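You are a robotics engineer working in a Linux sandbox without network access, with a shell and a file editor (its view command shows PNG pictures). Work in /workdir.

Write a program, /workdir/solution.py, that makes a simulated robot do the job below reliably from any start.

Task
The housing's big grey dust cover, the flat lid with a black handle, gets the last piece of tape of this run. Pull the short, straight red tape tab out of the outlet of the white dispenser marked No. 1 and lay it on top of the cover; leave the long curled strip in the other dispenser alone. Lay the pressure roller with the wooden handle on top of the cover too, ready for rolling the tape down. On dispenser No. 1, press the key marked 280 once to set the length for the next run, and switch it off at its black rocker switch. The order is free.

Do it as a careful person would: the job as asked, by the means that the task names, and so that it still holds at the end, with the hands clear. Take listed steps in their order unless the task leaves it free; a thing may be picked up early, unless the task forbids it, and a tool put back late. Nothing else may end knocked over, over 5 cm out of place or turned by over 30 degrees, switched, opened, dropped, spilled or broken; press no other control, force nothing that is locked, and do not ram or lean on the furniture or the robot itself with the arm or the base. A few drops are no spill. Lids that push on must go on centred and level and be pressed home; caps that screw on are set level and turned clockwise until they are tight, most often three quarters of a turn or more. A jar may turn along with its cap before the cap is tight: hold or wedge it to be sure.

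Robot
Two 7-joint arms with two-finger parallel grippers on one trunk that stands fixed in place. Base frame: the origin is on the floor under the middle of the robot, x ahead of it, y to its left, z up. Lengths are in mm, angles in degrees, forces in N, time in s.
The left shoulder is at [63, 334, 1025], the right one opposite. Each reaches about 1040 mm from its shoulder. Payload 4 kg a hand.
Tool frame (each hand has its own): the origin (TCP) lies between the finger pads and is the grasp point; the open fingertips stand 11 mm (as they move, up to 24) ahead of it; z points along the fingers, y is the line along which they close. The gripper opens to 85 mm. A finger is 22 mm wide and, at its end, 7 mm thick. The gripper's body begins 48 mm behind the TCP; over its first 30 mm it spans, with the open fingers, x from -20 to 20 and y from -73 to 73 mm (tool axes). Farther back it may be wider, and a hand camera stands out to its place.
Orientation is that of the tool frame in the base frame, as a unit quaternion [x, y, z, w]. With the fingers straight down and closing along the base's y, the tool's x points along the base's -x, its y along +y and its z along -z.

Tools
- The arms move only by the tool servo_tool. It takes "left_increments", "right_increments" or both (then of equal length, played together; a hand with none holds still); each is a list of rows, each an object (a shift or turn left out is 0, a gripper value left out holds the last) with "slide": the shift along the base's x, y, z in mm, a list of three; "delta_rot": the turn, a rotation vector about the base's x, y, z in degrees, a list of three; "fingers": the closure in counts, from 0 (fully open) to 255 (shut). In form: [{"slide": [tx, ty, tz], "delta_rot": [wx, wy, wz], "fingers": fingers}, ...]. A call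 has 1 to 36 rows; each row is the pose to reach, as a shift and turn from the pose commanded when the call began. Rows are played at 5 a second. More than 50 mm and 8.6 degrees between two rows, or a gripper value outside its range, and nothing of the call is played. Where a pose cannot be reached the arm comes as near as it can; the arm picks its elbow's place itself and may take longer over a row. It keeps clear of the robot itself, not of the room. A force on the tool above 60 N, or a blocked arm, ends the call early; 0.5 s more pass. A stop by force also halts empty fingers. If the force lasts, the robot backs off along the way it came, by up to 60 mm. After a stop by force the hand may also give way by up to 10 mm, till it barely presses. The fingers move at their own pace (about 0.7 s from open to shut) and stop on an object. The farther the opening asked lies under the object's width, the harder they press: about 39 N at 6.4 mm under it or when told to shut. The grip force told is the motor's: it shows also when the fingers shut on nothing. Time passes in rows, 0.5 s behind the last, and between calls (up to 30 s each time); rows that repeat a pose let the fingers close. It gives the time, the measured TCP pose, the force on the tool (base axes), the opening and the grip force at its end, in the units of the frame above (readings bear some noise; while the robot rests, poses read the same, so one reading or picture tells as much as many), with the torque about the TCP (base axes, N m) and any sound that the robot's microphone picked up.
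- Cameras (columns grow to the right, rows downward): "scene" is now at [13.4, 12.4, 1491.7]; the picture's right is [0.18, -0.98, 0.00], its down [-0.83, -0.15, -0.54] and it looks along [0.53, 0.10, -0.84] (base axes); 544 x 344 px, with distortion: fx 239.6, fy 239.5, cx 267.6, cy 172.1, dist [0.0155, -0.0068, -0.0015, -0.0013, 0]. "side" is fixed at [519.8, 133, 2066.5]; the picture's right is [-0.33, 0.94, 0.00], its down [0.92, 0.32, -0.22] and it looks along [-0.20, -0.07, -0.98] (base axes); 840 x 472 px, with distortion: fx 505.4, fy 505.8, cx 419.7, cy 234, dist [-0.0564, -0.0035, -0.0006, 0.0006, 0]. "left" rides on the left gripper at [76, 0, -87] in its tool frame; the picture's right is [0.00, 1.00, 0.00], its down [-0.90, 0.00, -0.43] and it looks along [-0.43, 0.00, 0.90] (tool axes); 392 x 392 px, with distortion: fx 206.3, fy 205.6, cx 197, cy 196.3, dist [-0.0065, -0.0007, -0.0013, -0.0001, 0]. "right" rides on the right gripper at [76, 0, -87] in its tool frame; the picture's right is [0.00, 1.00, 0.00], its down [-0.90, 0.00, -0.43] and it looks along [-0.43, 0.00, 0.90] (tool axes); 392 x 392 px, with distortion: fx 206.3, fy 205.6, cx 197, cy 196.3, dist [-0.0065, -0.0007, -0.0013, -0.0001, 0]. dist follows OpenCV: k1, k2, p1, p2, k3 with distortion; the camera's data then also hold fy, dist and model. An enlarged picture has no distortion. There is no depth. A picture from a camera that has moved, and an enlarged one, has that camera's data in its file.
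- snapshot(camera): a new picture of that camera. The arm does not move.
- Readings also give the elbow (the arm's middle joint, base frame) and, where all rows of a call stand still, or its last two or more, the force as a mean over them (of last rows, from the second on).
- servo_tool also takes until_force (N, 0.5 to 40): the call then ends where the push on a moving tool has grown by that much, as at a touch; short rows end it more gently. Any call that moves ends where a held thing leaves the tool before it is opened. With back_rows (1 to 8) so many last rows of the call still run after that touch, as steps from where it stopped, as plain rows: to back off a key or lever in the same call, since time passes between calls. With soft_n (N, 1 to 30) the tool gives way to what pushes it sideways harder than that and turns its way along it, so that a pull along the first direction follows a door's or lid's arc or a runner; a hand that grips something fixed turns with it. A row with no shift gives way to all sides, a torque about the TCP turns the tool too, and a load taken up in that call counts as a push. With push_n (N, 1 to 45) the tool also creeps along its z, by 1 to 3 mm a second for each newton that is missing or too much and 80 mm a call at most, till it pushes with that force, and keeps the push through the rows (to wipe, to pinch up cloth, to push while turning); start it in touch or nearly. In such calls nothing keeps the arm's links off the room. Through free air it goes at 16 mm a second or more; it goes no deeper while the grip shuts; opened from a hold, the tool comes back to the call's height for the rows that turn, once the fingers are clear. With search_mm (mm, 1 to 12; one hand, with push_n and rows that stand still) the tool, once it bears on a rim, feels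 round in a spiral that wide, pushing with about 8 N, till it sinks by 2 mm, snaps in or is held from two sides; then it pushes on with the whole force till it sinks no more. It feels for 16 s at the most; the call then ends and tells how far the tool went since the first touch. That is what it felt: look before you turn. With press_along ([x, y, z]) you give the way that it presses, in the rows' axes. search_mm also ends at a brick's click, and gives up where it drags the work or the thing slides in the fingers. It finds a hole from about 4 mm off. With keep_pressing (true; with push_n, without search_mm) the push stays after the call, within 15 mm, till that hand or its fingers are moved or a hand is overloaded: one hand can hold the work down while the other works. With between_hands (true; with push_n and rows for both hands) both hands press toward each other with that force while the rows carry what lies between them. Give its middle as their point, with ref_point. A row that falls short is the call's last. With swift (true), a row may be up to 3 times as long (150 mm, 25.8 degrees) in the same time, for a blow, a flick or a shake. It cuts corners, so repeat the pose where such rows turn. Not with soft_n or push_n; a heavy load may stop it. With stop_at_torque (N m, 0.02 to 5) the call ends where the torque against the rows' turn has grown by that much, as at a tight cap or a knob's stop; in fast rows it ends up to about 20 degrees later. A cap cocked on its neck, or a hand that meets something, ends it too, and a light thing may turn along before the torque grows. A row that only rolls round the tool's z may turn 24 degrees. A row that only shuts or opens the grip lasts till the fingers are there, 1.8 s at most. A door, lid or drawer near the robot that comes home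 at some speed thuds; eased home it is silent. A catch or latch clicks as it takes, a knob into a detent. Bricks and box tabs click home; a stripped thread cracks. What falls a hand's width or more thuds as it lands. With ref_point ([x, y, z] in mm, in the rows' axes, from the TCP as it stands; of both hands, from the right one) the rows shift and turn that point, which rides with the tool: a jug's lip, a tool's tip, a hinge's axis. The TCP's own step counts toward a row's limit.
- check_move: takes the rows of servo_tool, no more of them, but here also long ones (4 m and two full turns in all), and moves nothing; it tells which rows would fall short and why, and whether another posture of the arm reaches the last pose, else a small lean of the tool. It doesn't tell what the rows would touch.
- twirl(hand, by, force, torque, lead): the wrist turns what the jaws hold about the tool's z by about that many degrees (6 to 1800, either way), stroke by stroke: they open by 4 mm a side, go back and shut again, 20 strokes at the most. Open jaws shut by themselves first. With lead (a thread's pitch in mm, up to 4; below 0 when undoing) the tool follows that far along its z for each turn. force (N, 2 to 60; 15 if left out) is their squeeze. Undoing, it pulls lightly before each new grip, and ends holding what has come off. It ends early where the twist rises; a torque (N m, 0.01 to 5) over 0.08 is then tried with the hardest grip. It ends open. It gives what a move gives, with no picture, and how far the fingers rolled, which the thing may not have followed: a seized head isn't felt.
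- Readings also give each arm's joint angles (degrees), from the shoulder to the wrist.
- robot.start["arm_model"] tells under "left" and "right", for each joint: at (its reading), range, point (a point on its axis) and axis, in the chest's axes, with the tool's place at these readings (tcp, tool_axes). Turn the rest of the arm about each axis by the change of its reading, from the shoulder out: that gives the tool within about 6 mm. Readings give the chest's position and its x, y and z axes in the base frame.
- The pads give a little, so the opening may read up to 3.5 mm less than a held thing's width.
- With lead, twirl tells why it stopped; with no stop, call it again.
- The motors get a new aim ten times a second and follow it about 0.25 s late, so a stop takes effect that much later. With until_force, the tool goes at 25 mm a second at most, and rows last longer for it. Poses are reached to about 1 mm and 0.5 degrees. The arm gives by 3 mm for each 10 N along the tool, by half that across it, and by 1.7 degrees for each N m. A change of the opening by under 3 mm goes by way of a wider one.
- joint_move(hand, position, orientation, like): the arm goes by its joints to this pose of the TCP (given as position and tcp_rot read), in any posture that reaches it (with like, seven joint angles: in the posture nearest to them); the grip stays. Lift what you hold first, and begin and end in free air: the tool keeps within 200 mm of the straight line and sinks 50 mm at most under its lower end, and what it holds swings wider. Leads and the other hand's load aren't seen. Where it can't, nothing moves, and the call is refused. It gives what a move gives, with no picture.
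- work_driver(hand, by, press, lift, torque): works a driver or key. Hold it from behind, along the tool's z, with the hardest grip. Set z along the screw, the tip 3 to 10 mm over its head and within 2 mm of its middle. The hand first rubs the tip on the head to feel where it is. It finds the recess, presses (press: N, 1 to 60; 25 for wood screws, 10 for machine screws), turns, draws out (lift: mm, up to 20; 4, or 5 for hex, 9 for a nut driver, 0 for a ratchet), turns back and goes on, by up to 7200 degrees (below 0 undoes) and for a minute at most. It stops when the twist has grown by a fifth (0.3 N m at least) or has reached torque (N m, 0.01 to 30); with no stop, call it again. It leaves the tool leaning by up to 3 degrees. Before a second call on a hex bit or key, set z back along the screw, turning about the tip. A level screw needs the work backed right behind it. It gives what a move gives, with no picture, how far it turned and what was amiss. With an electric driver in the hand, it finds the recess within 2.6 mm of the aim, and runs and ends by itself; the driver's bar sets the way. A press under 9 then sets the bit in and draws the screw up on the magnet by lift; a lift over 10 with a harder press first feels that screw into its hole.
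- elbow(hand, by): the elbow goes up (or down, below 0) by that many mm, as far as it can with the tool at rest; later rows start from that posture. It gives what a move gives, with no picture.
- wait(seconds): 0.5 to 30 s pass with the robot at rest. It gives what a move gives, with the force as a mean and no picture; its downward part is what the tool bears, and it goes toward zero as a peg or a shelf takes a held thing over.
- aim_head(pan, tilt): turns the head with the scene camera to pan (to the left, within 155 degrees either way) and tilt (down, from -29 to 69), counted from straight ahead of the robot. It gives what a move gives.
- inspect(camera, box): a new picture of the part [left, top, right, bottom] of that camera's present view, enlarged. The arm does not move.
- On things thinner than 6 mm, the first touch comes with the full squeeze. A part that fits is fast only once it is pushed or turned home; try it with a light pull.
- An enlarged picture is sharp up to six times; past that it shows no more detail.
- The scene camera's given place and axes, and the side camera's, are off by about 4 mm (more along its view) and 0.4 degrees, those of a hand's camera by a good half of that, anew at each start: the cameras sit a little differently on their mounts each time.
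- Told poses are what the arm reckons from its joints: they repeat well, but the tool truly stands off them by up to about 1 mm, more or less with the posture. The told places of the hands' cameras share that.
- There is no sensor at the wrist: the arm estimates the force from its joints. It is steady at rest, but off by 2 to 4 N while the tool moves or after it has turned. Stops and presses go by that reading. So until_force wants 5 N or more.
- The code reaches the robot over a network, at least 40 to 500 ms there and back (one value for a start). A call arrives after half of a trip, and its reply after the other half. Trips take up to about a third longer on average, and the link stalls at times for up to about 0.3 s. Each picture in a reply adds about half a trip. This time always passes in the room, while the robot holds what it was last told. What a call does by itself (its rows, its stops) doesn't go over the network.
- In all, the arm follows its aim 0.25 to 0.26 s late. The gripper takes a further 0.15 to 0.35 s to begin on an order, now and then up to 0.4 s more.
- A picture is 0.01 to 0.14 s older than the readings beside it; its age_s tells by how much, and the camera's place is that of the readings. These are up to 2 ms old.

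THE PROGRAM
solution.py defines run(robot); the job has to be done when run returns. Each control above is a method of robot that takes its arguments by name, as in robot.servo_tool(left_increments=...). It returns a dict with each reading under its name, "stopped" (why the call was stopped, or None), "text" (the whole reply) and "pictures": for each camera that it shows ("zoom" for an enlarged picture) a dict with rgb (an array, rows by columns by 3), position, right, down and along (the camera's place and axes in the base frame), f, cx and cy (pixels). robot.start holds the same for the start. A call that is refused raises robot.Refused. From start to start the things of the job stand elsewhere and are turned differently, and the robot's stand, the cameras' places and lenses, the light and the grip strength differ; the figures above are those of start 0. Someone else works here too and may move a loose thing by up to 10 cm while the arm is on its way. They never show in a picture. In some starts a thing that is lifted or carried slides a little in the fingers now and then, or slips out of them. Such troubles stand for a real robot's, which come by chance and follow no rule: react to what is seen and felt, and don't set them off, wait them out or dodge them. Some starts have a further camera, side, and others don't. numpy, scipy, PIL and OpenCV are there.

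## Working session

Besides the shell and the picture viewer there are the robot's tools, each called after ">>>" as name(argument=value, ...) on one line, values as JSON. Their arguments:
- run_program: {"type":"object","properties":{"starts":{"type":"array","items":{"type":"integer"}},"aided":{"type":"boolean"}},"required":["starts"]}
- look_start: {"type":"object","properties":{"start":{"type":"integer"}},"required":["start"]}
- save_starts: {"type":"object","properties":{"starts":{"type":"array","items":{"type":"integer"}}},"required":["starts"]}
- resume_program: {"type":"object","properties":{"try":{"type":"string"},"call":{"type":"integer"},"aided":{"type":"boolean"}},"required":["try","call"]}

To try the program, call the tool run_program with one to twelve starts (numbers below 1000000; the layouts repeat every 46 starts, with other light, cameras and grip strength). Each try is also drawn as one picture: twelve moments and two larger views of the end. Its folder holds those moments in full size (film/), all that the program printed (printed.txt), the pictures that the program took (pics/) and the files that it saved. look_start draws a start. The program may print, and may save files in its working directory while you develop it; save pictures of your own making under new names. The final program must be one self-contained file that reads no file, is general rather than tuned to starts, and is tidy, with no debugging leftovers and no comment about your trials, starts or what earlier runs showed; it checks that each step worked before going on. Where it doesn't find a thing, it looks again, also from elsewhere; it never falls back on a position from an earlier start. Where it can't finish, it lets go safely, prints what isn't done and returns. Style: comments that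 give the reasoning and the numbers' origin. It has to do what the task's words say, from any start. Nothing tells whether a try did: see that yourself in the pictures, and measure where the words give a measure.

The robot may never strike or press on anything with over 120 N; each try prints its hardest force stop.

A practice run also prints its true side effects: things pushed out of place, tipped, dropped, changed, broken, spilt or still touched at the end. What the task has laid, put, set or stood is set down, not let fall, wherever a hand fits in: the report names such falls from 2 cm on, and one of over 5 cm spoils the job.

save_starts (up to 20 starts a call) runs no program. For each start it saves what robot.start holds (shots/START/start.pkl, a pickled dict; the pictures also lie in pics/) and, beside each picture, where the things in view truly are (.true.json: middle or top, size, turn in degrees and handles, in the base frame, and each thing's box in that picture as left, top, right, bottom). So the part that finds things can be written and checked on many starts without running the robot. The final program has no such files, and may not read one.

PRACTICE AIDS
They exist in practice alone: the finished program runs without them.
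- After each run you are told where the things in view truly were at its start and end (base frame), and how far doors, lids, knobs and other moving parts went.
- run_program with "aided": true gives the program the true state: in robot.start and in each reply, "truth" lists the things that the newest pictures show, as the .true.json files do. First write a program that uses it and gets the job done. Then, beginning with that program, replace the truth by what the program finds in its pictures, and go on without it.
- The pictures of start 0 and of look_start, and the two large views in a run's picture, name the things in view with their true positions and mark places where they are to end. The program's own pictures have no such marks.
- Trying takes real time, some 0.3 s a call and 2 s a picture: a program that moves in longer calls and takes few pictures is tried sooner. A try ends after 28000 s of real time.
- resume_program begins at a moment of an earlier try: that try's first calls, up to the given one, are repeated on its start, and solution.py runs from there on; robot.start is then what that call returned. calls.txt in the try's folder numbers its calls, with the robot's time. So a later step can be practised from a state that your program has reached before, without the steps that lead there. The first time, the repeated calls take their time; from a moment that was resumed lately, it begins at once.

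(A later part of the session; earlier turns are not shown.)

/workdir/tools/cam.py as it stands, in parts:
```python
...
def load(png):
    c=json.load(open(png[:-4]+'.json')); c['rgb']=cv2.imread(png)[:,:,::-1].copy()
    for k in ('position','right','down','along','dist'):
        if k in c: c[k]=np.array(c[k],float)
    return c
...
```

```bash
cd /workdir && ls -la . src exp tools && cat src/a_head.py src/b_geom.py
```

```text
.:
total 48
drwxr-xr-x 10 agent agent 4096 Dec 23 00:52 .
drwxr-xr-x 22 root  root  4096 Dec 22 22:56 ..
drwxr-xr-x  2 agent agent 4096 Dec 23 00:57 exp
drwxr-xr-x  2 agent agent 4096 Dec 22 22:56 pics
drwxr-xr-x 11 agent agent 4096 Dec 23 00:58 runs
drwxr-xr-x 22 agent agent 4096 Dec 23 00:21 shots
-rw-r--r--  1 agent agent 4413 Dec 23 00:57 solution.py
drwxr-xr-x  2 agent agent 4096 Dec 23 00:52 src
drwxr-xr-x  3 agent agent 4096 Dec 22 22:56 start0
drwxr-xr-x  2 agent agent 4096 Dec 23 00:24 tmp
drwxr-xr-x  2 agent agent 4096 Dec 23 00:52 tools

exp:
total 40
drwxr-xr-x  2 agent agent 4096 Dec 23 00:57 .
drwxr-xr-x 10 agent agent 4096 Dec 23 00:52 ..
-rw-r--r--  1 agent agent  988 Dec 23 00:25 e1.py
-rw-r--r--  1 agent agent 1103 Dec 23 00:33 e2.py
-rw-r--r--  1 agent agent  548 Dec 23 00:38 e3.py
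-rw-r--r--  1 agent agent 2106 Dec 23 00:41 e4.py
-rw-r--r--  1 agent agent 1186 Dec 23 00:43 e5.py
-rw-r--r--  1 agent agent 2415 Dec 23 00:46 e6.py
-rw-r--r--  1 agent agent 1451 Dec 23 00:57 e7.py
-rw-r--r--  1 agent agent 2962 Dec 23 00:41 lib.py

src:
total 28
drwxr-xr-x  2 agent agent  4096 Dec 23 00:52 .
drwxr-xr-x 10 agent agent  4096 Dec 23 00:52 ..
-rw-r--r--  1 agent agent  2003 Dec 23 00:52 a_head.py
-rw-r--r--  1 agent agent  1723 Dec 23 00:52 b_geom.py
-rw-r--r--  1 agent agent 11205 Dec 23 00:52 c_vision.py

tools:
total 20
drwxr-xr-x  2 agent agent 4096 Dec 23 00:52 .
drwxr-xr-x 10 agent agent 4096 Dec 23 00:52 ..
-rw-r--r--  1 agent agent  864 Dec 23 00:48 cam.py
-rw-r--r--  1 agent agent  884 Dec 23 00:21 mont.py
-rw-r--r--  1 agent agent 1004 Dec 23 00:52 t_scene.py
"""Set and switch off tape dispenser No. 1, and lay its tape tab and the roller on the dust cover.

The right hand works the dispenser's controls and lends its camera; the left hand carries the
roller and the tab.  Everything is found by flattening a picture onto the level plane in which the
thing lies, where it has its true size and shape.  Lengths are in mm, angles in degrees.
"""
import cv2
import numpy as np
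from scipy.spatial.transform import Rotation

UP = np.array([0.0, 0.0, 1.0])

# ---- The robot, from its data sheet and its arm model.
TIP = 24.0            # the shut fingertips lie this far ahead of the TCP
WRIST = 310.0         # the wrist's centre lies this far behind the TCP
FULL_GAP = 85.0
SHUT = 0.0

# ---- The things, as measured on them.  The bench's height only seeds the first search: the
# height that the hands work with is felt on the dispenser's deck.
USUAL_BENCH = 780.0
DECK = 154.0          # the dispenser's top above the bench

# On the dispenser, u runs from the outlet to the back and v to the left, both from the middle of
# the dark key panel; heights count from the deck.
PANEL = (126.0, 33.0)
BODY_U, BODY_V = (-88.0, 141.0), (-27.0, 111.0)
LENGTH_KEYS_U = (-6.0, 13.0, 32.0)
KEY_TOP = 3.5
ROCKER_U, ROCKER_TOP = -51.0, 10.0   # the pivot; the half marked O lies behind it
DISPLAY_U = 52.0
NUMBER_UV = (115.5, -15.5)           # the digit of "TAPE FEED No. 1"
OUTLET_V, SHELF_H = 58.0, -74.0      # the black shelf in the outlet, on which the tab sticks
SHELF_U, CUTTER_U = -88.0, -64.0     # the shelf's front edge, and the tab's inner end
TAB = (60.0, 20.0)

COVER = (680.0, 320.0)               # on the cover, u is the short way and v the long way
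COVER_THICK = 3.0
GRIP_HALF = 70.0                     # half the length of the cover's handle

# On the roller, u runs from the middle of the wooden handle to the wheel.
HANDLE = (100.0, 24.0)
WHEEL_U = 116.0
ROLLER_U = (-50.0, 134.0)


class Trouble(Exception):
    """A step can't go on as planned."""


# ------------------------------------------------------------------------------------ geometry

def unit(vector):
    return np.asarray(vector, float) / np.linalg.norm(vector)


def cos(angle):
    return np.cos(np.radians(angle))


def sin(angle):
    return np.sin(np.radians(angle))


def wrap(angle, period=360.0):
    return (angle + period / 2) % period - period / 2


def turn(axis, angle):
    return Rotation.from_rotvec(unit(axis) * angle, degrees=True).as_matrix()


def turn_between(start, end):
    return Rotation.from_matrix(end @ start.T).as_rotvec(degrees=True)


def fingers_down(yaw):
    """Tool axes with the fingers straight down.  At yaw 0 they close along the base's y, and the
    hand's camera is on the robot's side."""
    return turn(UP, yaw) @ np.diag([-1.0, 1.0, -1.0])


class Place:
    """A level frame: u points along its yaw, v to the left of that."""

    def __init__(self, origin, yaw):
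        self.origin = np.array(origin, float)
        self.yaw = wrap(yaw)
        self.u = np.array([cos(yaw), sin(yaw), 0.0])
        self.v = np.cross(UP, self.u)

    def at(self, u=0.0, v=0.0, h=0.0):
        return self.origin + np.multiply.outer(u, self.u) + np.multiply.outer(v, self.v) + h * UP

    def shifted(self, u=0.0, v=0.0, h=0.0, yaw=0.0):
        return Place(self.at(u, v, h), self.yaw + yaw)

    def at_height(self, z):
        return self.shifted(h=z - self.origin[2])

    def local(self, points):
        return (np.asarray(points) - self.origin) @ np.column_stack([self.u, self.v, UP])

    def near(self, other, distance, angle):
        return (np.linalg.norm((self.origin - other.origin)[:2]) < distance
                and abs(wrap(self.yaw - other.yaw)) < angle)
```

```bash
cd /workdir && cat src/c_vision.py
```

```text
# -------------------------------------------------------------------------------------- seeing

def project(picture, points):
    """Pixels of base-frame points; those behind the camera land far outside the picture."""
    ray = np.asarray(points, float) - picture["position"]
    depth = np.maximum(ray @ picture["along"], 1e-3)
    x, y = ray @ picture["right"] / depth, ray @ picture["down"] / depth
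    if picture.get("dist") is not None:
        k1, k2, p1, p2, k3 = picture["dist"]
        r2 = np.minimum(x * x + y * y, 3.0)  # the polynomial folds back far outside the lens's view
        gain = 1 + r2 * (k1 + r2 * (k2 + r2 * k3))
        x, y = (x * gain + 2 * p1 * x * y + p2 * (r2 + 2 * x * x),
                y * gain + p1 * (r2 + 2 * y * y) + 2 * p2 * x * y)
    pixels = np.stack([picture["cx"] + picture["f"] * x,
                       picture["cy"] + picture.get("fy", picture["f"]) * y], axis=-1)
    return np.clip(pixels, -1e4, 1e4)


def grid(us, vs, step):
    return np.meshgrid(np.arange(us[0], us[1] + step / 2, step),
                       np.arange(vs[0], vs[1] + step / 2, step), indexing="ij")


def flatten(picture, image, place, u, v):
    """The image (one value a pixel of the picture) at the points u, v of the place; 0 off it."""
    pixels = project(picture, place.at(u, v)).astype(np.float32)
    return cv2.remap(image.astype(np.float32), pixels[..., 0], pixels[..., 1], cv2.INTER_LINEAR)


def tints(picture):
    """Red against green and green against blue as log ratios, which shade leaves alone, and the
    brightest channel.  A camera's colour cast shifts the ratios by up to about 0.1."""
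    rgb = cv2.GaussianBlur(picture["rgb"].astype(np.float32), (0, 0), 0.6) + 4
    red, green, blue = np.log(rgb).transpose(2, 0, 1)
    return red - green, green - blue, rgb.max(axis=2)


def whiteness(picture):
    return picture["rgb"].min(axis=2)


def red_mask(picture):
    """The tape reads about 1.2 in red against green, and 0.3 where a lamp gleams in it; in the
    wood, green stands well above blue, in the tape it doesn't."""
    red_green, green_blue, bright = tints(picture)
    return (red_green > 0.22) & (green_blue < 0.1) & (bright > 60)


def blobs(picture, mask, place, reach, step):
    """The mask's patches within reach of the place, each as (place, length, width)."""
    u, v = grid((-reach, reach), (-reach, reach), step)
    plan = (flatten(picture, mask, place, u, v) > 0.5).astype(np.uint8)
    plan = cv2.morphologyEx(plan, cv2.MORPH_OPEN, np.ones((3, 3), np.uint8))
    count, labels, stats, _ = cv2.connectedComponentsWithStats(plan)
    found = []
    for label in range(1, count):
        if stats[label, cv2.CC_STAT_AREA] * step ** 2 < 80:
            continue
        points = np.column_stack([u[labels == label], v[labels == label]])
        axes = np.linalg.eigh(np.cov(points.T))[1][:, ::-1]
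        low, high = np.percentile(points @ axes, [0.5, 99.5], axis=0)
        middle = axes @ (low + high) / 2
        yaw = np.degrees(np.arctan2(axes[1, 0], axes[0, 0]))
        found.append((place.shifted(*middle, yaw=yaw), *(high - low + step)))
    return found


def correlate(plan, pattern, floor):
    """Normalised correlation; the floor on the plan's spread keeps blank areas from scoring."""
    pattern = (pattern - pattern.mean()).astype(np.float32)
    even = np.full(pattern.shape, 1 / pattern.size, np.float32)
    mean = cv2.matchTemplate(plan, even, cv2.TM_CCORR)
    spread = np.maximum(cv2.matchTemplate(plan * plan, even, cv2.TM_CCORR) - mean * mean, 0)
    scale = pattern.size * pattern.std() * np.sqrt(spread + floor ** 2)
    return cv2.matchTemplate(plan, pattern, cv2.TM_CCORR) / scale


def match(picture, image, pattern, centre, reach, step, yaws, floor):
    """Slide a pattern (a function with its extent) over the plane, at each yaw.  Gives the two
    best (score, place) of every yaw, best first."""
    draw, us, vs = pattern
    drawn = draw(*grid(us, vs, step))
    u, v = grid((us[0] - reach, us[1] + reach), (vs[0] - reach, vs[1] + reach), step)
    found = []
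    for yaw in yaws:
        place = Place(centre, yaw)
        scores = correlate(flatten(picture, image, place, u, v), drawn, floor)
        for _ in range(2):
            _, best, _, (column, row) = cv2.minMaxLoc(scores)
            found.append((best, place.shifted(row * step - reach, column * step - reach)))
            cv2.circle(scores, (column, row), int(60 / step), -1.0, -1)
    return sorted(found, key=lambda item: -item[0])


def draw_deck(u, v):
    """The deck's front part: white, but for the key panel and the 50 mm slot of the tape."""
    panel = (abs(u) < PANEL[0] / 2) & (abs(v) < PANEL[1] / 2)
    slot = (u > -24) & (abs(v - OUTLET_V) < 25)
    return 1.0 - (panel | slot)


def draw_cover(u, v):
    return 1.0 * ((abs(u) < COVER[1] / 2) & (abs(v) < COVER[0] / 2))


DECK_PATTERN = (draw_deck, (-72.0, 72.0), (-24.0, 108.0))
COVER_PATTERN = (draw_cover, (-192.0, 192.0), (-372.0, 372.0))  # with a rim of bench round it


def find_dispensers(picture, deck_z):
    """Rough places of the dispensers within the arms' reach, the clearest first."""
    image, found = whiteness(picture), []
    for score, rough in match(picture, image, DECK_PATTERN, (450, 0, deck_z), 800, 4.0,
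                              range(0, 360, 8), 20):
        if score > 0.45 and not any(rough.near(other, 90, 361) for _, other in found):
            found.append(match(picture, image, DECK_PATTERN, rough.origin, 12, 2.0,
                               rough.yaw + np.arange(-8, 9, 2), 20)[0])
    return [place for score, place in sorted(found, key=lambda item: -item[0]) if score > 0.65]


def edge_line(picture, image, place, distance, half_length):
    """The dark-to-white edge that lies about the distance along the place's u, as (offset, slope)
    of u over v.  Raises where too little of it shows."""
    u, v = grid((distance - 4.5, distance + 4.5), (-half_length, half_length), 0.25)
    profiles = cv2.GaussianBlur(flatten(picture, image, place, u, v), (0, 0), 1.5)
    rise = np.gradient(profiles, axis=0)
    peak = u[np.argmax(rise, axis=0), 0]
    weight = np.maximum(rise, 0) ** 2 * (abs(u - peak) < 1.5) + 1e-9
    edge, along = (u * weight).sum(axis=0) / weight.sum(axis=0), v[0]
    good = profiles[-1] - profiles.min(axis=0) > 50
    for slack in (2.0, 1.0, 0.5):
        if good.mean() < 0.4:
            raise Trouble("the key panel isn't where it was expected")
        slope, offset = np.polyfit(along[good], edge[good], 1)
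        good &= abs(edge - offset - slope * along) < slack
    return offset, slope


def fit_panel(picture, place, height_known):
    """Fit the panel's four edges, from a guess that is good to 4 mm.  Unless the deck's height is
    known, it follows from the panel's apparent length."""
    image, (length, width) = whiteness(picture), PANEL
    for _ in range(3):
        (back, _), (left, slope_l), (front, _), (right, slope_r) = (
            edge_line(picture, image, place.shifted(yaw=90 * k), across / 2, along / 2 - 3)
            for k, (across, along) in enumerate([(length, width), (width, length)] * 2))
        place = place.shifted((back - front) / 2, (left - right) / 2,
                              yaw=-np.degrees(slope_l + slope_r) / 2)
        if not height_known:
            eye = picture["position"]
            place = Place(eye + (place.origin - eye) * length / (back + front), place.yaw)
    return place


# The machine's lettering on a coarse raster; "-" is the display's sign for "no length set".
GLYPHS = {
    "0": ".####. ##..## ##..## ##..## ##..## ##..## ##..## ##..## .####.",
    "1": "..##.. ####.. ..##.. ..##.. ..##.. ..##.. ..##.. ..##.. ######",
    "2": ".####. ##..## ....## ....## ...##. ..##.. .##... ##.... ######",
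    "6": ".####. ##..## ##.... #####. ##..## ##..## ##..## ##..## .####.",
    "8": ".####. ##..## ##..## ##..## .####. ##..## ##..## ##..## .####.",
    "-": "...... ...... ...... ###### ###### ...... ...... ...... ......",
}


def read(picture, ink, place, height, choices):
    """How well each choice matches the lettering of that height at the place.  The ink image is
    high on the letters.  In this font a figure is 0.8 of its height from the next."""
    step, cell = height / 27, 3
    scores = {}
    for text in choices:
        rows = [".".join(GLYPHS[sign].split()[row] for sign in text) for row in range(9)]
        drawn = np.kron([[float(dot == "#") for dot in row] for row in rows], np.ones((cell, cell)))
        margin = (max(map(len, choices)) - len(text)) * 7 * cell // 2
        drawn = cv2.GaussianBlur(np.pad(drawn, ((4, 4), (margin + 3, margin + 3))), (0, 0), 1.5)
        half_u, half_v = np.array(drawn.shape) * step / 2 + 2.0
        plan = flatten(picture, ink, place, *grid((-half_u, half_u), (-half_v, half_v), step))
        scores[text] = float(correlate(plan[::-1, ::-1].copy(), drawn, 4).max())
    return scores


def find_cover(picture, top_z, hidden):
    """The cover is the one plain grey rectangle of its size on the green bench, with a black
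    handle in its middle.  Pixels that an arm hides count neither way."""
    red_green, green_blue, bright = tints(picture)
    green = (green_blue - red_green) / 2  # about 0 on the cover, 0.3 on the bench
    grey = (abs(green) < 0.07) & (abs(red_green + green_blue) < 0.3) & (bright > 100)
    image = np.where(hidden, 0.0, np.where(grey, 1.0, -1.0))
    _, place = match(picture, image, COVER_PATTERN, (500, 100, top_z), 720, 12.0,
                     range(-90, 90, 4), 0.5)[0]
    score, place = match(picture, image, COVER_PATTERN, place.origin, 24, 3.0,
                         place.yaw + np.arange(-4, 4.1, 0.5), 0.5)[0]
    u, v = grid((-40, 40), (-GRIP_HALF, GRIP_HALF), 3.0)
    middle = place.shifted(h=25)  # half the handle's height
    shade = flatten(picture, np.where(hidden, 0, bright), middle, u, v)
    seen = shade[flatten(picture, ~hidden, middle, u, v) > 0.99]
    handle_missing = seen.size > 0.8 * shade.size and np.mean(seen < 0.6 * np.median(seen)) < 0.03
    if score < 0.5 or handle_missing:
        return None
    return Place(place.origin, wrap(place.yaw, 180))


def find_roller(picture, around, reach, step):
    """The roller's place near a given one (at the height of the handle's axis): a wooden patch of
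    the handle's size with the dark blue wheel in line with it."""
    red_green, green_blue, bright = tints(picture)
    # The wood reads about 0.18 and 0.33; the yellow labels read over 1 in green against blue.
    wood = ((red_green > 0.04) & (red_green < 0.45) & (green_blue > 0.16) & (green_blue < 0.75)
            & (bright > 70))
    blue = (green_blue < -0.08) & (red_green < 0.08) & (bright < 170)
    u, v = grid((WHEEL_U - 14, WHEEL_U + 14), (-14, 14), 2.0)
    found = []
    for place, length, width in blobs(picture, wood, around, reach, step):
        if abs(length - HANDLE[0]) < 22 and abs(width - HANDLE[1]) < 11:
            for end in (place, place.shifted(yaw=180)):
                found.append((flatten(picture, blue, end, u, v).mean(), end))
    share, place = max(found, key=lambda item: item[0], default=(0, None))
    return place if share > 0.25 else None
```

```bash
cd /workdir && cat exp/lib.py exp/e4.py exp/e5.py exp/e6.py exp/e7.py; cat tools/t_scene.py tools/cam.py tools/mont.py
```

```text
import numpy as np, json, cv2
from scipy.spatial.transform import Rotation as Rot
def unit(v):
    v=np.asarray(v,float); return v/np.linalg.norm(v)
def frame(z,y):
    z=unit(z); y=np.asarray(y,float); y=unit(y-z*(y@z)); return np.column_stack([np.cross(y,z),y,z])
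def counts(gap): return int(np.clip(round(255*(1-gap/85.)),0,255))
class Bot:
    def __init__(s,robot): s.r=robot; s.last=robot.start; s.T={}; s.note(robot.start)
    def note(s,r):
        if 'left_position' in r: s.last=r
        t=r.get('truth')
        if t:
            if isinstance(t,dict): t=t.get('things',t)
            for x in t: s.T[x['name']]=x
        return r
    def pose(s,h): return np.array(s.last[h+'_position']),Rot.from_quat(s.last[h+'_tcp_rot']).as_matrix()
    def rows(s,h,p=None,R=None,step=40,turn=8,fingers=None,hold=0):
        p0,R0=s.pose(h)
        d=np.zeros(3) if p is None else np.asarray(p,float)-p0
        w=np.zeros(3) if R is None else Rot.from_matrix(R@R0.T).as_rotvec(degrees=True)
        n=max(1,int(np.ceil(max(np.linalg.norm(d)/step,np.linalg.norm(w)/turn))))
        rows=[{'slide':(d*k/n).tolist(),'delta_rot':(w*k/n).tolist()} for k in range(1,n+1)]
        rows+=[dict(rows[-1]) for _ in range(hold)]
        if fingers is not None: rows[0]['fingers']=fingers
        return rows
    def move(s,h,p=None,R=None,step=40,turn=8,fingers=None,hold=0,**kw):
        while True:
            rows=s.rows(h,p,R,step,turn,fingers,hold)
            r=s.note(s.r.servo_tool(**{h+'_increments':rows[:36]},**kw))
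            if r['stopped']: print('  stopped:',r['stopped'])
            if len(rows)<=36 or r['stopped']: return r
    def show(s,h,tag=''):
        L=s.last; print(tag,'t',L['clock'],h,L[h+'_position'],L[h+'_tcp_rot'],'F',L[h+'_contact_force'],'gap',L[h+'_finger_gap'],'gf',L[h+'_grip_force'],'q',L[h+'_joint angles'])
    def snap(s,c): return s.note(s.r.snapshot(camera=c))['pictures'][c]
    def zoom_at(s,c,cam,P,half):
        d=np.asarray(P)-cam['position']; z=d@cam['along']; u=cam['cx']+cam['f']*(d@cam['right'])/z; v=cam['cy']+cam['f']*(d@cam['down'])/z
        H,W=cam['rgb'].shape[:2]; hw=cam['f']*half/z*W/H; hh=cam['f']*half/z
        hw=min(hw,W/2-1); hh=min(hh,H/2-1)
        u=np.clip(u,hw,W-hw); v=np.clip(v,hh,H-hh)
        return s.note(s.r.inspect(camera=c,box=[int(u-hw),int(v-hh),int(u+hw),int(v+hh)]))['pictures']['zoom']
    def tab(s,tag=''):
        t=s.T.get('tape tab'); print(tag,'TAB',t['centre'],t['own_corners'],t['lies_open'])
def rot(axis,deg): return Rot.from_rotvec(unit(axis)*deg,degrees=True).as_matrix()
def path(b,h,poses,fingers=None,**kw):
    p0,R0=b.pose(h)
    rows=[{'slide':(np.asarray(p)-p0).tolist(),'delta_rot':Rot.from_matrix(R@R0.T).as_rotvec(degrees=True).tolist()} for p,R in poses]
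    if fingers is not None: rows[0]['fingers']=fingers
    r=b.note(b.r.servo_tool(**{h+'_increments':rows},**kw))
    if r['stopped']: print('  stopped:',r['stopped'])
    return r
UP=np.array([0,0,1.])
def run(robot):
    b=Bot(robot)
    c=np.array(b.T['tape tab']['own_corners']); tip=(c[0]+c[1])/2; root=(c[2]+c[3])/2
    ax=b.T['first dispenser power switch']['axis']; v=-unit(ax); u=np.cross(v,[0,0,1])
    cov=b.T['dust cover']
    # fingertip length
    sw=np.array(b.T['first dispenser power switch']['centre'])
    q=sw-u*8+v*100; q[2]=934+45
    b.move('right',q+[0,0,40],frame([0,0,-1],[0,1,0]),fingers=255); b.move('right',q)
    b.move('right',q-[0,0,35],step=2,until_force=6); b.show('right','touch')
    b.move('right',q+[0,0,60])
    b.move('right',tip+[-10,-110,150],frame([0.3,0.3,-1],[-1,1,0]),fingers=0)
    a=45
    z=np.cos(np.radians(a))*u-np.sin(np.radians(a))*v
    R=frame(z,[0,0,-1]); Et=np.array([-9.7,0,22.7])
    E0=tip+u*13; E0[2]=858.5
    p=E0-R@Et
    b.move('left',p-z*50+[0,40,70],frame(z+[0,0,-0.7],[0,0,-1]),fingers=counts(35)); b.show('left')
    b.move('left',p-z*50,R); b.show('left'); print(p-z*50)
    C=b.snap('right')
    b.move('left',p,R,step=15); b.show('left'); print(p)
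    b.move('left',fingers=255); b.show('left')
    b.snap('side'); b.zoom_at('right',C,tip+u*25,45); b.tab()
    def at(s,h,pitch):
        Rp=rot(v,pitch)@R
        return E0+u*s+UP*h-Rp@Et,Rp
    poses=[at(7*(k/10)**2,17*k/10,45*k/10) for k in range(1,11)]+[at(7+7*k/10,17+17*k/10,45) for k in range(1,11)]
    path(b,'left',poses); b.show('left'); b.zoom_at('right',C,tip+u*25,45); b.tab()
    path(b,'left',[at(14-5*k/8,34+16*k/8,45) for k in range(1,9)]); b.show('left'); b.zoom_at('right',C,tip+u*25,45); b.tab()
    b.move('left',*at(-15,70,45),step=10); b.show('left'); b.zoom_at('right',C,tip+u*10+UP*50,45); b.tab()
    b.snap('left')
    print(b.T['first dispenser power switch']['centre'])
    # carry
    G=np.array(cov['centre']); G[1]-=200; G[0]-=20; G[2]=783
    Rl=rot(v,60)@R
    b.move('left',np.array([400,-50,980.]),Rl); b.show('left')
    b.move('left',G+UP*70-Rl@Et,Rl); b.show('left'); b.snap('left'); b.tab()
    b.move('right',G+[10,-150,40],frame([0,1,-0.75],[-1,0,0])); b.show('right'); C=b.snap('right')
    b.zoom_at('right',C,G+UP*30,60); b.tab(); print(G)
def run(robot):
    b=Bot(robot)
    v=unit([-0.13,0.99,0]); u=np.cross(v,[0,0,1]); G=np.array([464,187,783.])
    a=45
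    z=np.cos(np.radians(a))*u-np.sin(np.radians(a))*v
    R=frame(z,[0,0,-1]); Et=np.array([-9.7,0,22.7])
    Ro=frame([0,0.5,-0.87],[-1,0,0])
    b.move('right',[330,-300,1120],frame([0,0,-1],[-1,1,0]))
    b.move('right',[490,0,1120],Ro)
    b.move('right',[490,70,930],Ro)
    b.move('right',[490,90,835],Ro); b.show('right')
    C=b.snap('right'); S=b.snap('scene')
    def look(tag):
        b.zoom_at('right',C,G+UP*20,45); b.tab(tag); b.show('left')
    look('start')
    L=48; T=G+u*19
    def at(psi,k,pitch):
        Rp=rot(v,pitch)@R
        return T+L*k*(-u*np.cos(np.radians(psi))+UP*np.sin(np.radians(psi)))-Rp@Et,Rp
    b.move('left',*at(66,1.0,60),step=8); look(66)
    for psi,k,pitch in ((55,.97,65),(40,.95,70),(25,.93,75),(15,.915,80),(8,.91,80)):
        b.move('left',*at(psi,k,pitch),step=3); look(psi)
    for gap in (10,20,30,45):
        b.move('left',fingers=counts(gap)); look(gap)
    b.move('left',b.pose('left')[0]-u*15,step=3); look('back')
    b.move('left',b.pose('left')[0]+UP*40,step=10); look('up')
    b.zoom_at('scene',S,G,60)
def run(robot):
    b=Bot(robot)
    ax=b.T['first dispenser power switch']['axis']; v=-unit(ax); u=np.cross(v,[0,0,1])
    sw=np.array(b.T['first dispenser power switch']['centre']); key=np.array(b.T['first dispenser short length key']['centre'])
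    rol=b.T['pressure roller']; cov=b.T['dust cover']
    S=b.snap('scene'); b.zoom_at('scene',S,rol['centre'],120)
    R=frame([0,0,-1],u)
    b.move('right',key+UP*130,R,fingers=255); b.show('right'); C=b.snap('right'); b.zoom_at('right',C,key,85)
    b.move('right',key+UP*100+u*80,R); C=b.snap('right'); b.zoom_at('right',C,key+u*100,35)
    R=frame([0,0,-1],-u)
    b.move('right',key+UP*130,frame([0,0,-1],v)); 
    b.move('right',key+UP*130,R); b.show('right'); C=b.snap('right'); b.zoom_at('right',C,key,85)
    b.move('right',key+UP*36,R); b.show('right'); C=b.snap('right')
    rows=[{'slide':[0,0,-1.5*k]} for k in range(1,13)]+[{'slide':[0,0,8]},{'slide':[0,0,8]}]
    rows=[{'slide':[0,0,-1.5*k]} for k in range(1,13)]
    r=b.note(robot.servo_tool(right_increments=rows,until_force=7)); print(r['stopped']); b.show('right'); print(r['text'][:200])
    b.move('right',key+UP*60,R); C=b.snap('right')
    q=sw+u*10
    b.move('right',q+UP*40,R); b.show('right'); C=b.snap('right')
    rows=[{'slide':[0,0,-1.5*k]} for k in range(1,15)]
    r=b.note(robot.servo_tool(right_increments=rows,until_force=7)); print(r['stopped']); b.show('right'); print(r['text'][:200])
    b.move('right',key+UP*130,R); C=b.snap('right'); b.zoom_at('right',C,key,85)
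    # roller
    c=np.array(rol['centre']); d=np.array([np.cos(np.radians(rol['yaw'])),np.sin(np.radians(rol['yaw'])),0]); n=np.cross(UP,d); n*=np.sign(n[1])
    g=c-d*15; R=frame([0,0,-1],n)
    b.move('right',[g[0],g[1],1060],R,fingers=counts(50)); b.move('right',[g[0],g[1],920],R); b.snap('right')
    b.move('right',[g[0],g[1],780+24+2],R,step=20,until_force=8); b.show('right'); b.snap('right')
    b.move('right',fingers=255); b.show('right'); b.snap('right')
    b.move('right',b.pose('right')[0]+UP*20,step=5); b.show('right'); b.snap('right'); print(b.T['pressure roller'])
    G=np.array(cov['centre'])+[0,-230,0]; G[2]=826
    b.move('right',G,step=25); b.show('right'); b.snap('right'); print(b.T['pressure roller'])
    b.move('right',G-UP*25,step=2,until_force=5); b.show('right'); print(b.T['pressure roller'])
    b.move('right',fingers=counts(50)); b.move('right',G+UP*80); b.snap('right')
def run(robot):
    b=Bot(robot)
    r=robot.check_move(left_increments=[{'slide':[0,0,10]}]); print(list(r.keys()), r['text'], r['stopped'])
    r=robot.check_move(left_increments=[{'slide':[0,0,10]},{'slide':[900,0,10]}]); print(r['text'], r['stopped'])
    r=robot.snapshot(camera='scene'); print(list(r.keys()))
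    r=robot.aim_head(pan=0,tilt=58); print(list(r['pictures'].keys()))
    r=b.note(robot.joint_move(hand='left',position=[330,330,1220],orientation=[0,1,0,0],like=[0,0,0,75,0,105,170])); b.show('left'); print(r['stopped'])
    r=b.note(robot.joint_move(hand='right',position=[330,-420,1200],orientation=Rot.from_matrix(rot(UP,-30)@np.diag([-1,1,-1.])).as_quat().tolist(),like=[-15,0,0,75,0,105,165])); b.show('right')
    b.snap('scene')
    v=unit([-0.13,0.99,0]); u=np.cross(v,[0,0,1])
    c=np.array(b.T['tape tab']['own_corners']); tip=(c[0]+c[1])/2
    a=55; z=np.cos(np.radians(a))*u-np.sin(np.radians(a))*v
    R=frame(z,[0,0,-1]); Et=np.array([-9.7,0,22.7]); E0=tip+u*13-2*v; E0[2]=858.5; p=E0-R@Et
    Rs=rot(v,40)@R
    r=b.note(robot.joint_move(hand='left',position=(p+v*60+UP*190).tolist(),orientation=Rot.from_matrix(Rs).as_quat().tolist(),like=[80,35,0,115,-45,-45,80])); b.show('left'); print(b.last['left_elbow'])
    b.move('left',p+v*45+UP*80,rot(v,15)@R); b.show('left')
    b.move('left',p+v*45,R); b.show('left'); print(p+v*45)
    b.snap('scene'); b.snap('side')
    b.move('left',p,R); b.show('left'); print(p)
import sys,json,pickle,time,glob
exec(''.join(open(f'/workdir/src/{n}.py').read() for n in ('a_head','b_geom','c_vision')))
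for s in range(20):
    d=pickle.load(open(f'/workdir/shots/{s}/start.pkl','rb')); p=d['pictures']['scene']
    T={}
    for f in glob.glob(f'/workdir/shots/{s}/pics/*.true.json'):
        for t in json.load(open(f))['things']: T[t['name']]=t
    t0=time.time(); D=find_dispensers(p,934); t1=time.time()
    C=find_cover(p,783,np.zeros(p['rgb'].shape[:2],bool)); t2=time.time()
    R=find_roller(p,Place((500,100,792),0),750,2.5); t3=time.time()
    k=Place(T['first dispenser short length key']['centre'],7.6).shifted(-13)
    r=T['pressure roller']; rp=Place(r['centre'],r['yaw']).shifted(-36)
    c=T['dust cover']; cp=Place(c['centre'],wrap(c['yaw']+90,180))
    e=lambda a,b: None if a is None else (b.local(a.origin)[:2].round().astype(int).tolist(),round(wrap(a.yaw-b.yaw)))
    print(s,[e(x,k) for x in D],'cov',e(C,cp),'rol',e(R,rp),'%.1f %.1f %.1f'%(t1-t0,t2-t1,t3-t2))
import json, cv2, numpy as np
def load(png):
    c=json.load(open(png[:-4]+'.json')); c['rgb']=cv2.imread(png)[:,:,::-1].copy()
    for k in ('position','right','down','along','dist'):
        if k in c: c[k]=np.array(c[k],float)
    return c
def project(c,P):
    d=np.asarray(P,float)-c['position']; z=d@c['along']; x=d@c['right']/z; y=d@c['down']/z
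    if 'dist' in c:
        k1,k2,p1,p2,k3=c['dist']; r2=x*x+y*y; g=1+r2*(k1+r2*(k2+r2*k3))
        x,y=x*g+2*p1*x*y+p2*(r2+2*x*x), y*g+p1*(r2+2*y*y)+2*p2*x*y
    return np.stack([c['cx']+c['f']*x,c['cy']+c.get('fy',c['f'])*y],-1)
def rect(c,O,ex,ey,xr,yr,res):
    xs=np.arange(xr[0],xr[1],res); ys=np.arange(yr[0],yr[1],res)
    P=np.asarray(O)+xs[None,:,None]*np.asarray(ex)+ys[:,None,None]*np.asarray(ey)
    m=project(c,P).astype(np.float32)
    return cv2.remap(c['rgb'],m[...,0],m[...,1],cv2.INTER_CUBIC)
import sys, cv2, numpy as np
def mont(files, out, cols, scale=1.0, labels=None):
    ims=[]
    for i,f in enumerate(files):
        im=cv2.imread(f) if isinstance(f,str) else f
        if scale!=1: im=cv2.resize(im,None,fx=scale,fy=scale,interpolation=cv2.INTER_AREA if scale<1 else cv2.INTER_CUBIC)
        im=im.copy()
        lab=labels[i] if labels else (f[-32:] if isinstance(f,str) else str(i))
        cv2.putText(im,lab,(3,14),cv2.FONT_HERSHEY_SIMPLEX,0.45,(0,255,255),1,cv2.LINE_AA)
        ims.append(im)
    H=max(i.shape[0] for i in ims); W=max(i.shape[1] for i in ims)
    rows=(len(ims)+cols-1)//cols
    M=np.zeros((rows*H,cols*W,3),np.uint8)
    for k,im in enumerate(ims):
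        r,c=divmod(k,cols); M[r*H:r*H+im.shape[0],c*W:c*W+im.shape[1]]=im
    cv2.imwrite(out,M)
if __name__=='__main__':
    mont(sys.argv[4:],sys.argv[1],int(sys.argv[2]),float(sys.argv[3]))
```

```bash
cd /workdir && ls runs runs/009_start16/pics runs/010_start2 && python3 tools/mont.py tmp/m.png 3 1.2 runs/009_start16/pics/004_right.png runs/009_start16/pics/005_zoom.png runs/009_start16/pics/009_zoom.png runs/009_start16/pics/014_zoom.png runs/009_start16/pics/030_right.png runs/009_start16/pics/033_right.png && python3 -c "
import json,glob
for f in glob.glob('shots/0/pics/*scene*.true.json'):
    for t in json.load(open(f))['things']: print(json.dumps(t)[:420])
"
```

```text
runs:
002_start0
003_start0
004_start0
005_start0
006_start0
007_start6
008_start6
009_start16
010_start2

runs/009_start16/pics:
000_left.json
000_left.png
000_right.json
000_right.png
000_scene.json
000_scene.png
000_side.json
000_side.png
001_scene.json
001_scene.png
002_zoom.json
002_zoom.png
004_right.json
004_right.png
005_zoom.json
005_zoom.png
008_right.json
008_right.png
009_zoom.json
009_zoom.png
013_right.json
013_right.png
014_zoom.json
014_zoom.png
016_right.json
016_right.png
020_right.json
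020_right.png
022_right.json
022_right.png
026_right.json
026_right.png
027_zoom.json
027_zoom.png
030_right.json
030_right.png
033_right.json
033_right.png
035_right.json
035_right.png
037_right.json
037_right.png
040_right.json
040_right.png
045_right.json
045_right.png

runs/010_start2:
calls.txt
film
film.png
pics
printed.txt
solution.py
{"name": "tape tab", "centre": [361.0, -259.0, 859.0], "corners": [[392.0, -265.0, 860.0], [389.0, -245.0, 860.0], [330.0, -253.0, 856.0], [333.0, -273.0, 856.0]], "top_z": 860.0, "own_corners": [[330.0, -253.0, 856.0], [333.0, -273.0, 856.0], [392.0, -265.0, 860.0], [389.0, -245.0, 860.0]], "lies_open": 1.0, "box": [376, 195, 386, 215]}
{"name": "dust cover", "centre": [556.0, 357.0, 806.0], "size": [680.0, 320.0, 50.0], "yaw": -87.0, "tilt": 0, "foot_top_z": [780.0, 831.0], "handles": [[556.0, 357.0, 823.0]], "box": [97, 103, 295, 188]}
{"name": "pressure roller", "centre": [482.0, -105.0, 793.0], "size": [172.0, 49.0, 26.0], "yaw": 0.0, "tilt": 0, "foot_top_z": [780.0, 807.0], "box": [318, 152, 333, 197]}
{"name": "first dispenser short length key", "centre": [475.0, -302.0, 936.0], "handles": [[475.0, -302.0, 937.0]], "moves": "slides", "axis": [0.0, 0.0, -1.0], "now": -0.0, "shut_open": [0.0, 2.0], "box": [400, 157, 409, 161]}
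{"name": "first dispenser power switch", "centre": [412.0, -311.0, 939.0], "handles": [[404.0, -312.0, 940.0]], "moves": "turns", "axis": [0.13, -0.99, 0.0], "pivot": [412.0, -311.0, 938.0], "now": 7.0, "shut_open": [-7.0, 7.0], "box": [406, 174, 416, 182]}
{"name": "first dispenser roller knob", "centre": [408.0, -253.0, 946.0], "handles": [[408.0, -253.0, 948.0]], "moves": "turns", "axis": [0.0, 0.0, -1.0], "pivot": [408.0, -253.0, 934.0], "now": 70.0, "shut_open": [-70.0, 70.0], "box": [384, 170, 395, 180]}
{"name": "first dispenser feed key", "centre": [437.0, -307.0, 936.0], "handles": [[437.0, -307.0, 937.0]], "moves": "slides", "axis": [0.0, 0.0, -1.0], "now": -0.0, "shut_open": [0.0, 2.0], "box": [403, 168, 413, 173]}
{"name": "first dispenser tab length key", "centre": [456.0, -305.0, 936.0], "handles": [[456.0, -305.0, 937.0]], "moves": "slides", "axis": [0.0, 0.0, -1.0], "now": -0.0, "shut_open": [0.0, 2.0], "box": [402, 163, 411, 167]}
{"name": "second dispenser roller knob", "centre": [426.0, -393.0, 946.0], "handles": [[426.0, -393.0, 948.0]], "moves": "turns", "axis": [0.0, 0.0, -1.0], "pivot": [426.0, -393.0, 934.0], "now": 70.0, "shut_open": [-70.0, 70.0], "box": [437, 172, 450, 183]}
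{"name": "first dispenser long length key", "centre": [494.0, -300.0, 936.0], "handles": [[494.0, -300.0, 937.0]], "moves": "slides", "axis": [0.0, 0.0, -1.0], "now": -0.0, "shut_open": [0.0, 2.0], "box": [399, 151, 407, 156]}
{"name": "first dispenser mode switch", "centre": [548.0, -293.0, 939.0], "handles": [[541.0, -294.0, 942.0]], "moves": "turns", "axis": [0.13, -0.99, 0.0], "pivot": [548.0, -293.0, 938.0], "now": -7.0, "shut_open": [-7.0, 7.0], "box": [394, 136, 404, 142]}
{"name": "second dispenser power switch", "centre": [430.0, -451.0, 939.0], "handles": [[422.0, -452.0, 940.0]], "moves": "turns", "axis": [0.13, -0.99, 0.0], "pivot": [430.0, -451.0, 938.0], "now": 7.0, "shut_open": [-7.0, 7.0], "box": [460, 176, 470, 183]}
{"name": "second dispenser feed key", "centre": [455.0, -447.0, 936.0], "handles": [[455.0, -447.0, 937.0]], "moves": "slides", "axis": [0.0, 0.0, -1.0], "now": -0.0, "shut_open": [0.0, 2.0], "box": [455, 170, 466, 174]}
{"name": "second dispenser tab length key", "centre": [474.0, -445.0, 936.0], "handles": [[474.0, -445.0, 937.0]], "moves": "slides", "axis": [0.0, 0.0, -1.0], "now": -0.0, "shut_open": [0.0, 2.0], "box": [453, 164, 463, 169]}
{"name": "second dispenser short length key", "centre": [493.0, -442.0, 936.0], "handles": [[493.0, -442.0, 937.0]], "moves": "slides", "axis": [0.0, 0.0, -1.0], "now": -0.0, "shut_open": [0.0, 2.0], "box": [451, 159, 461, 163]}
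{"name": "first dispenser reel hub", "centre": [565.0, -238.0, 910.0], "moves": "turns", "axis": [0.13, -0.99, 0.0], "pivot": [564.0, -232.0, 910.0], "now": 0.0, "shut_open": [0.0, 360.0], "box": [368, 124, 386, 152]}
```

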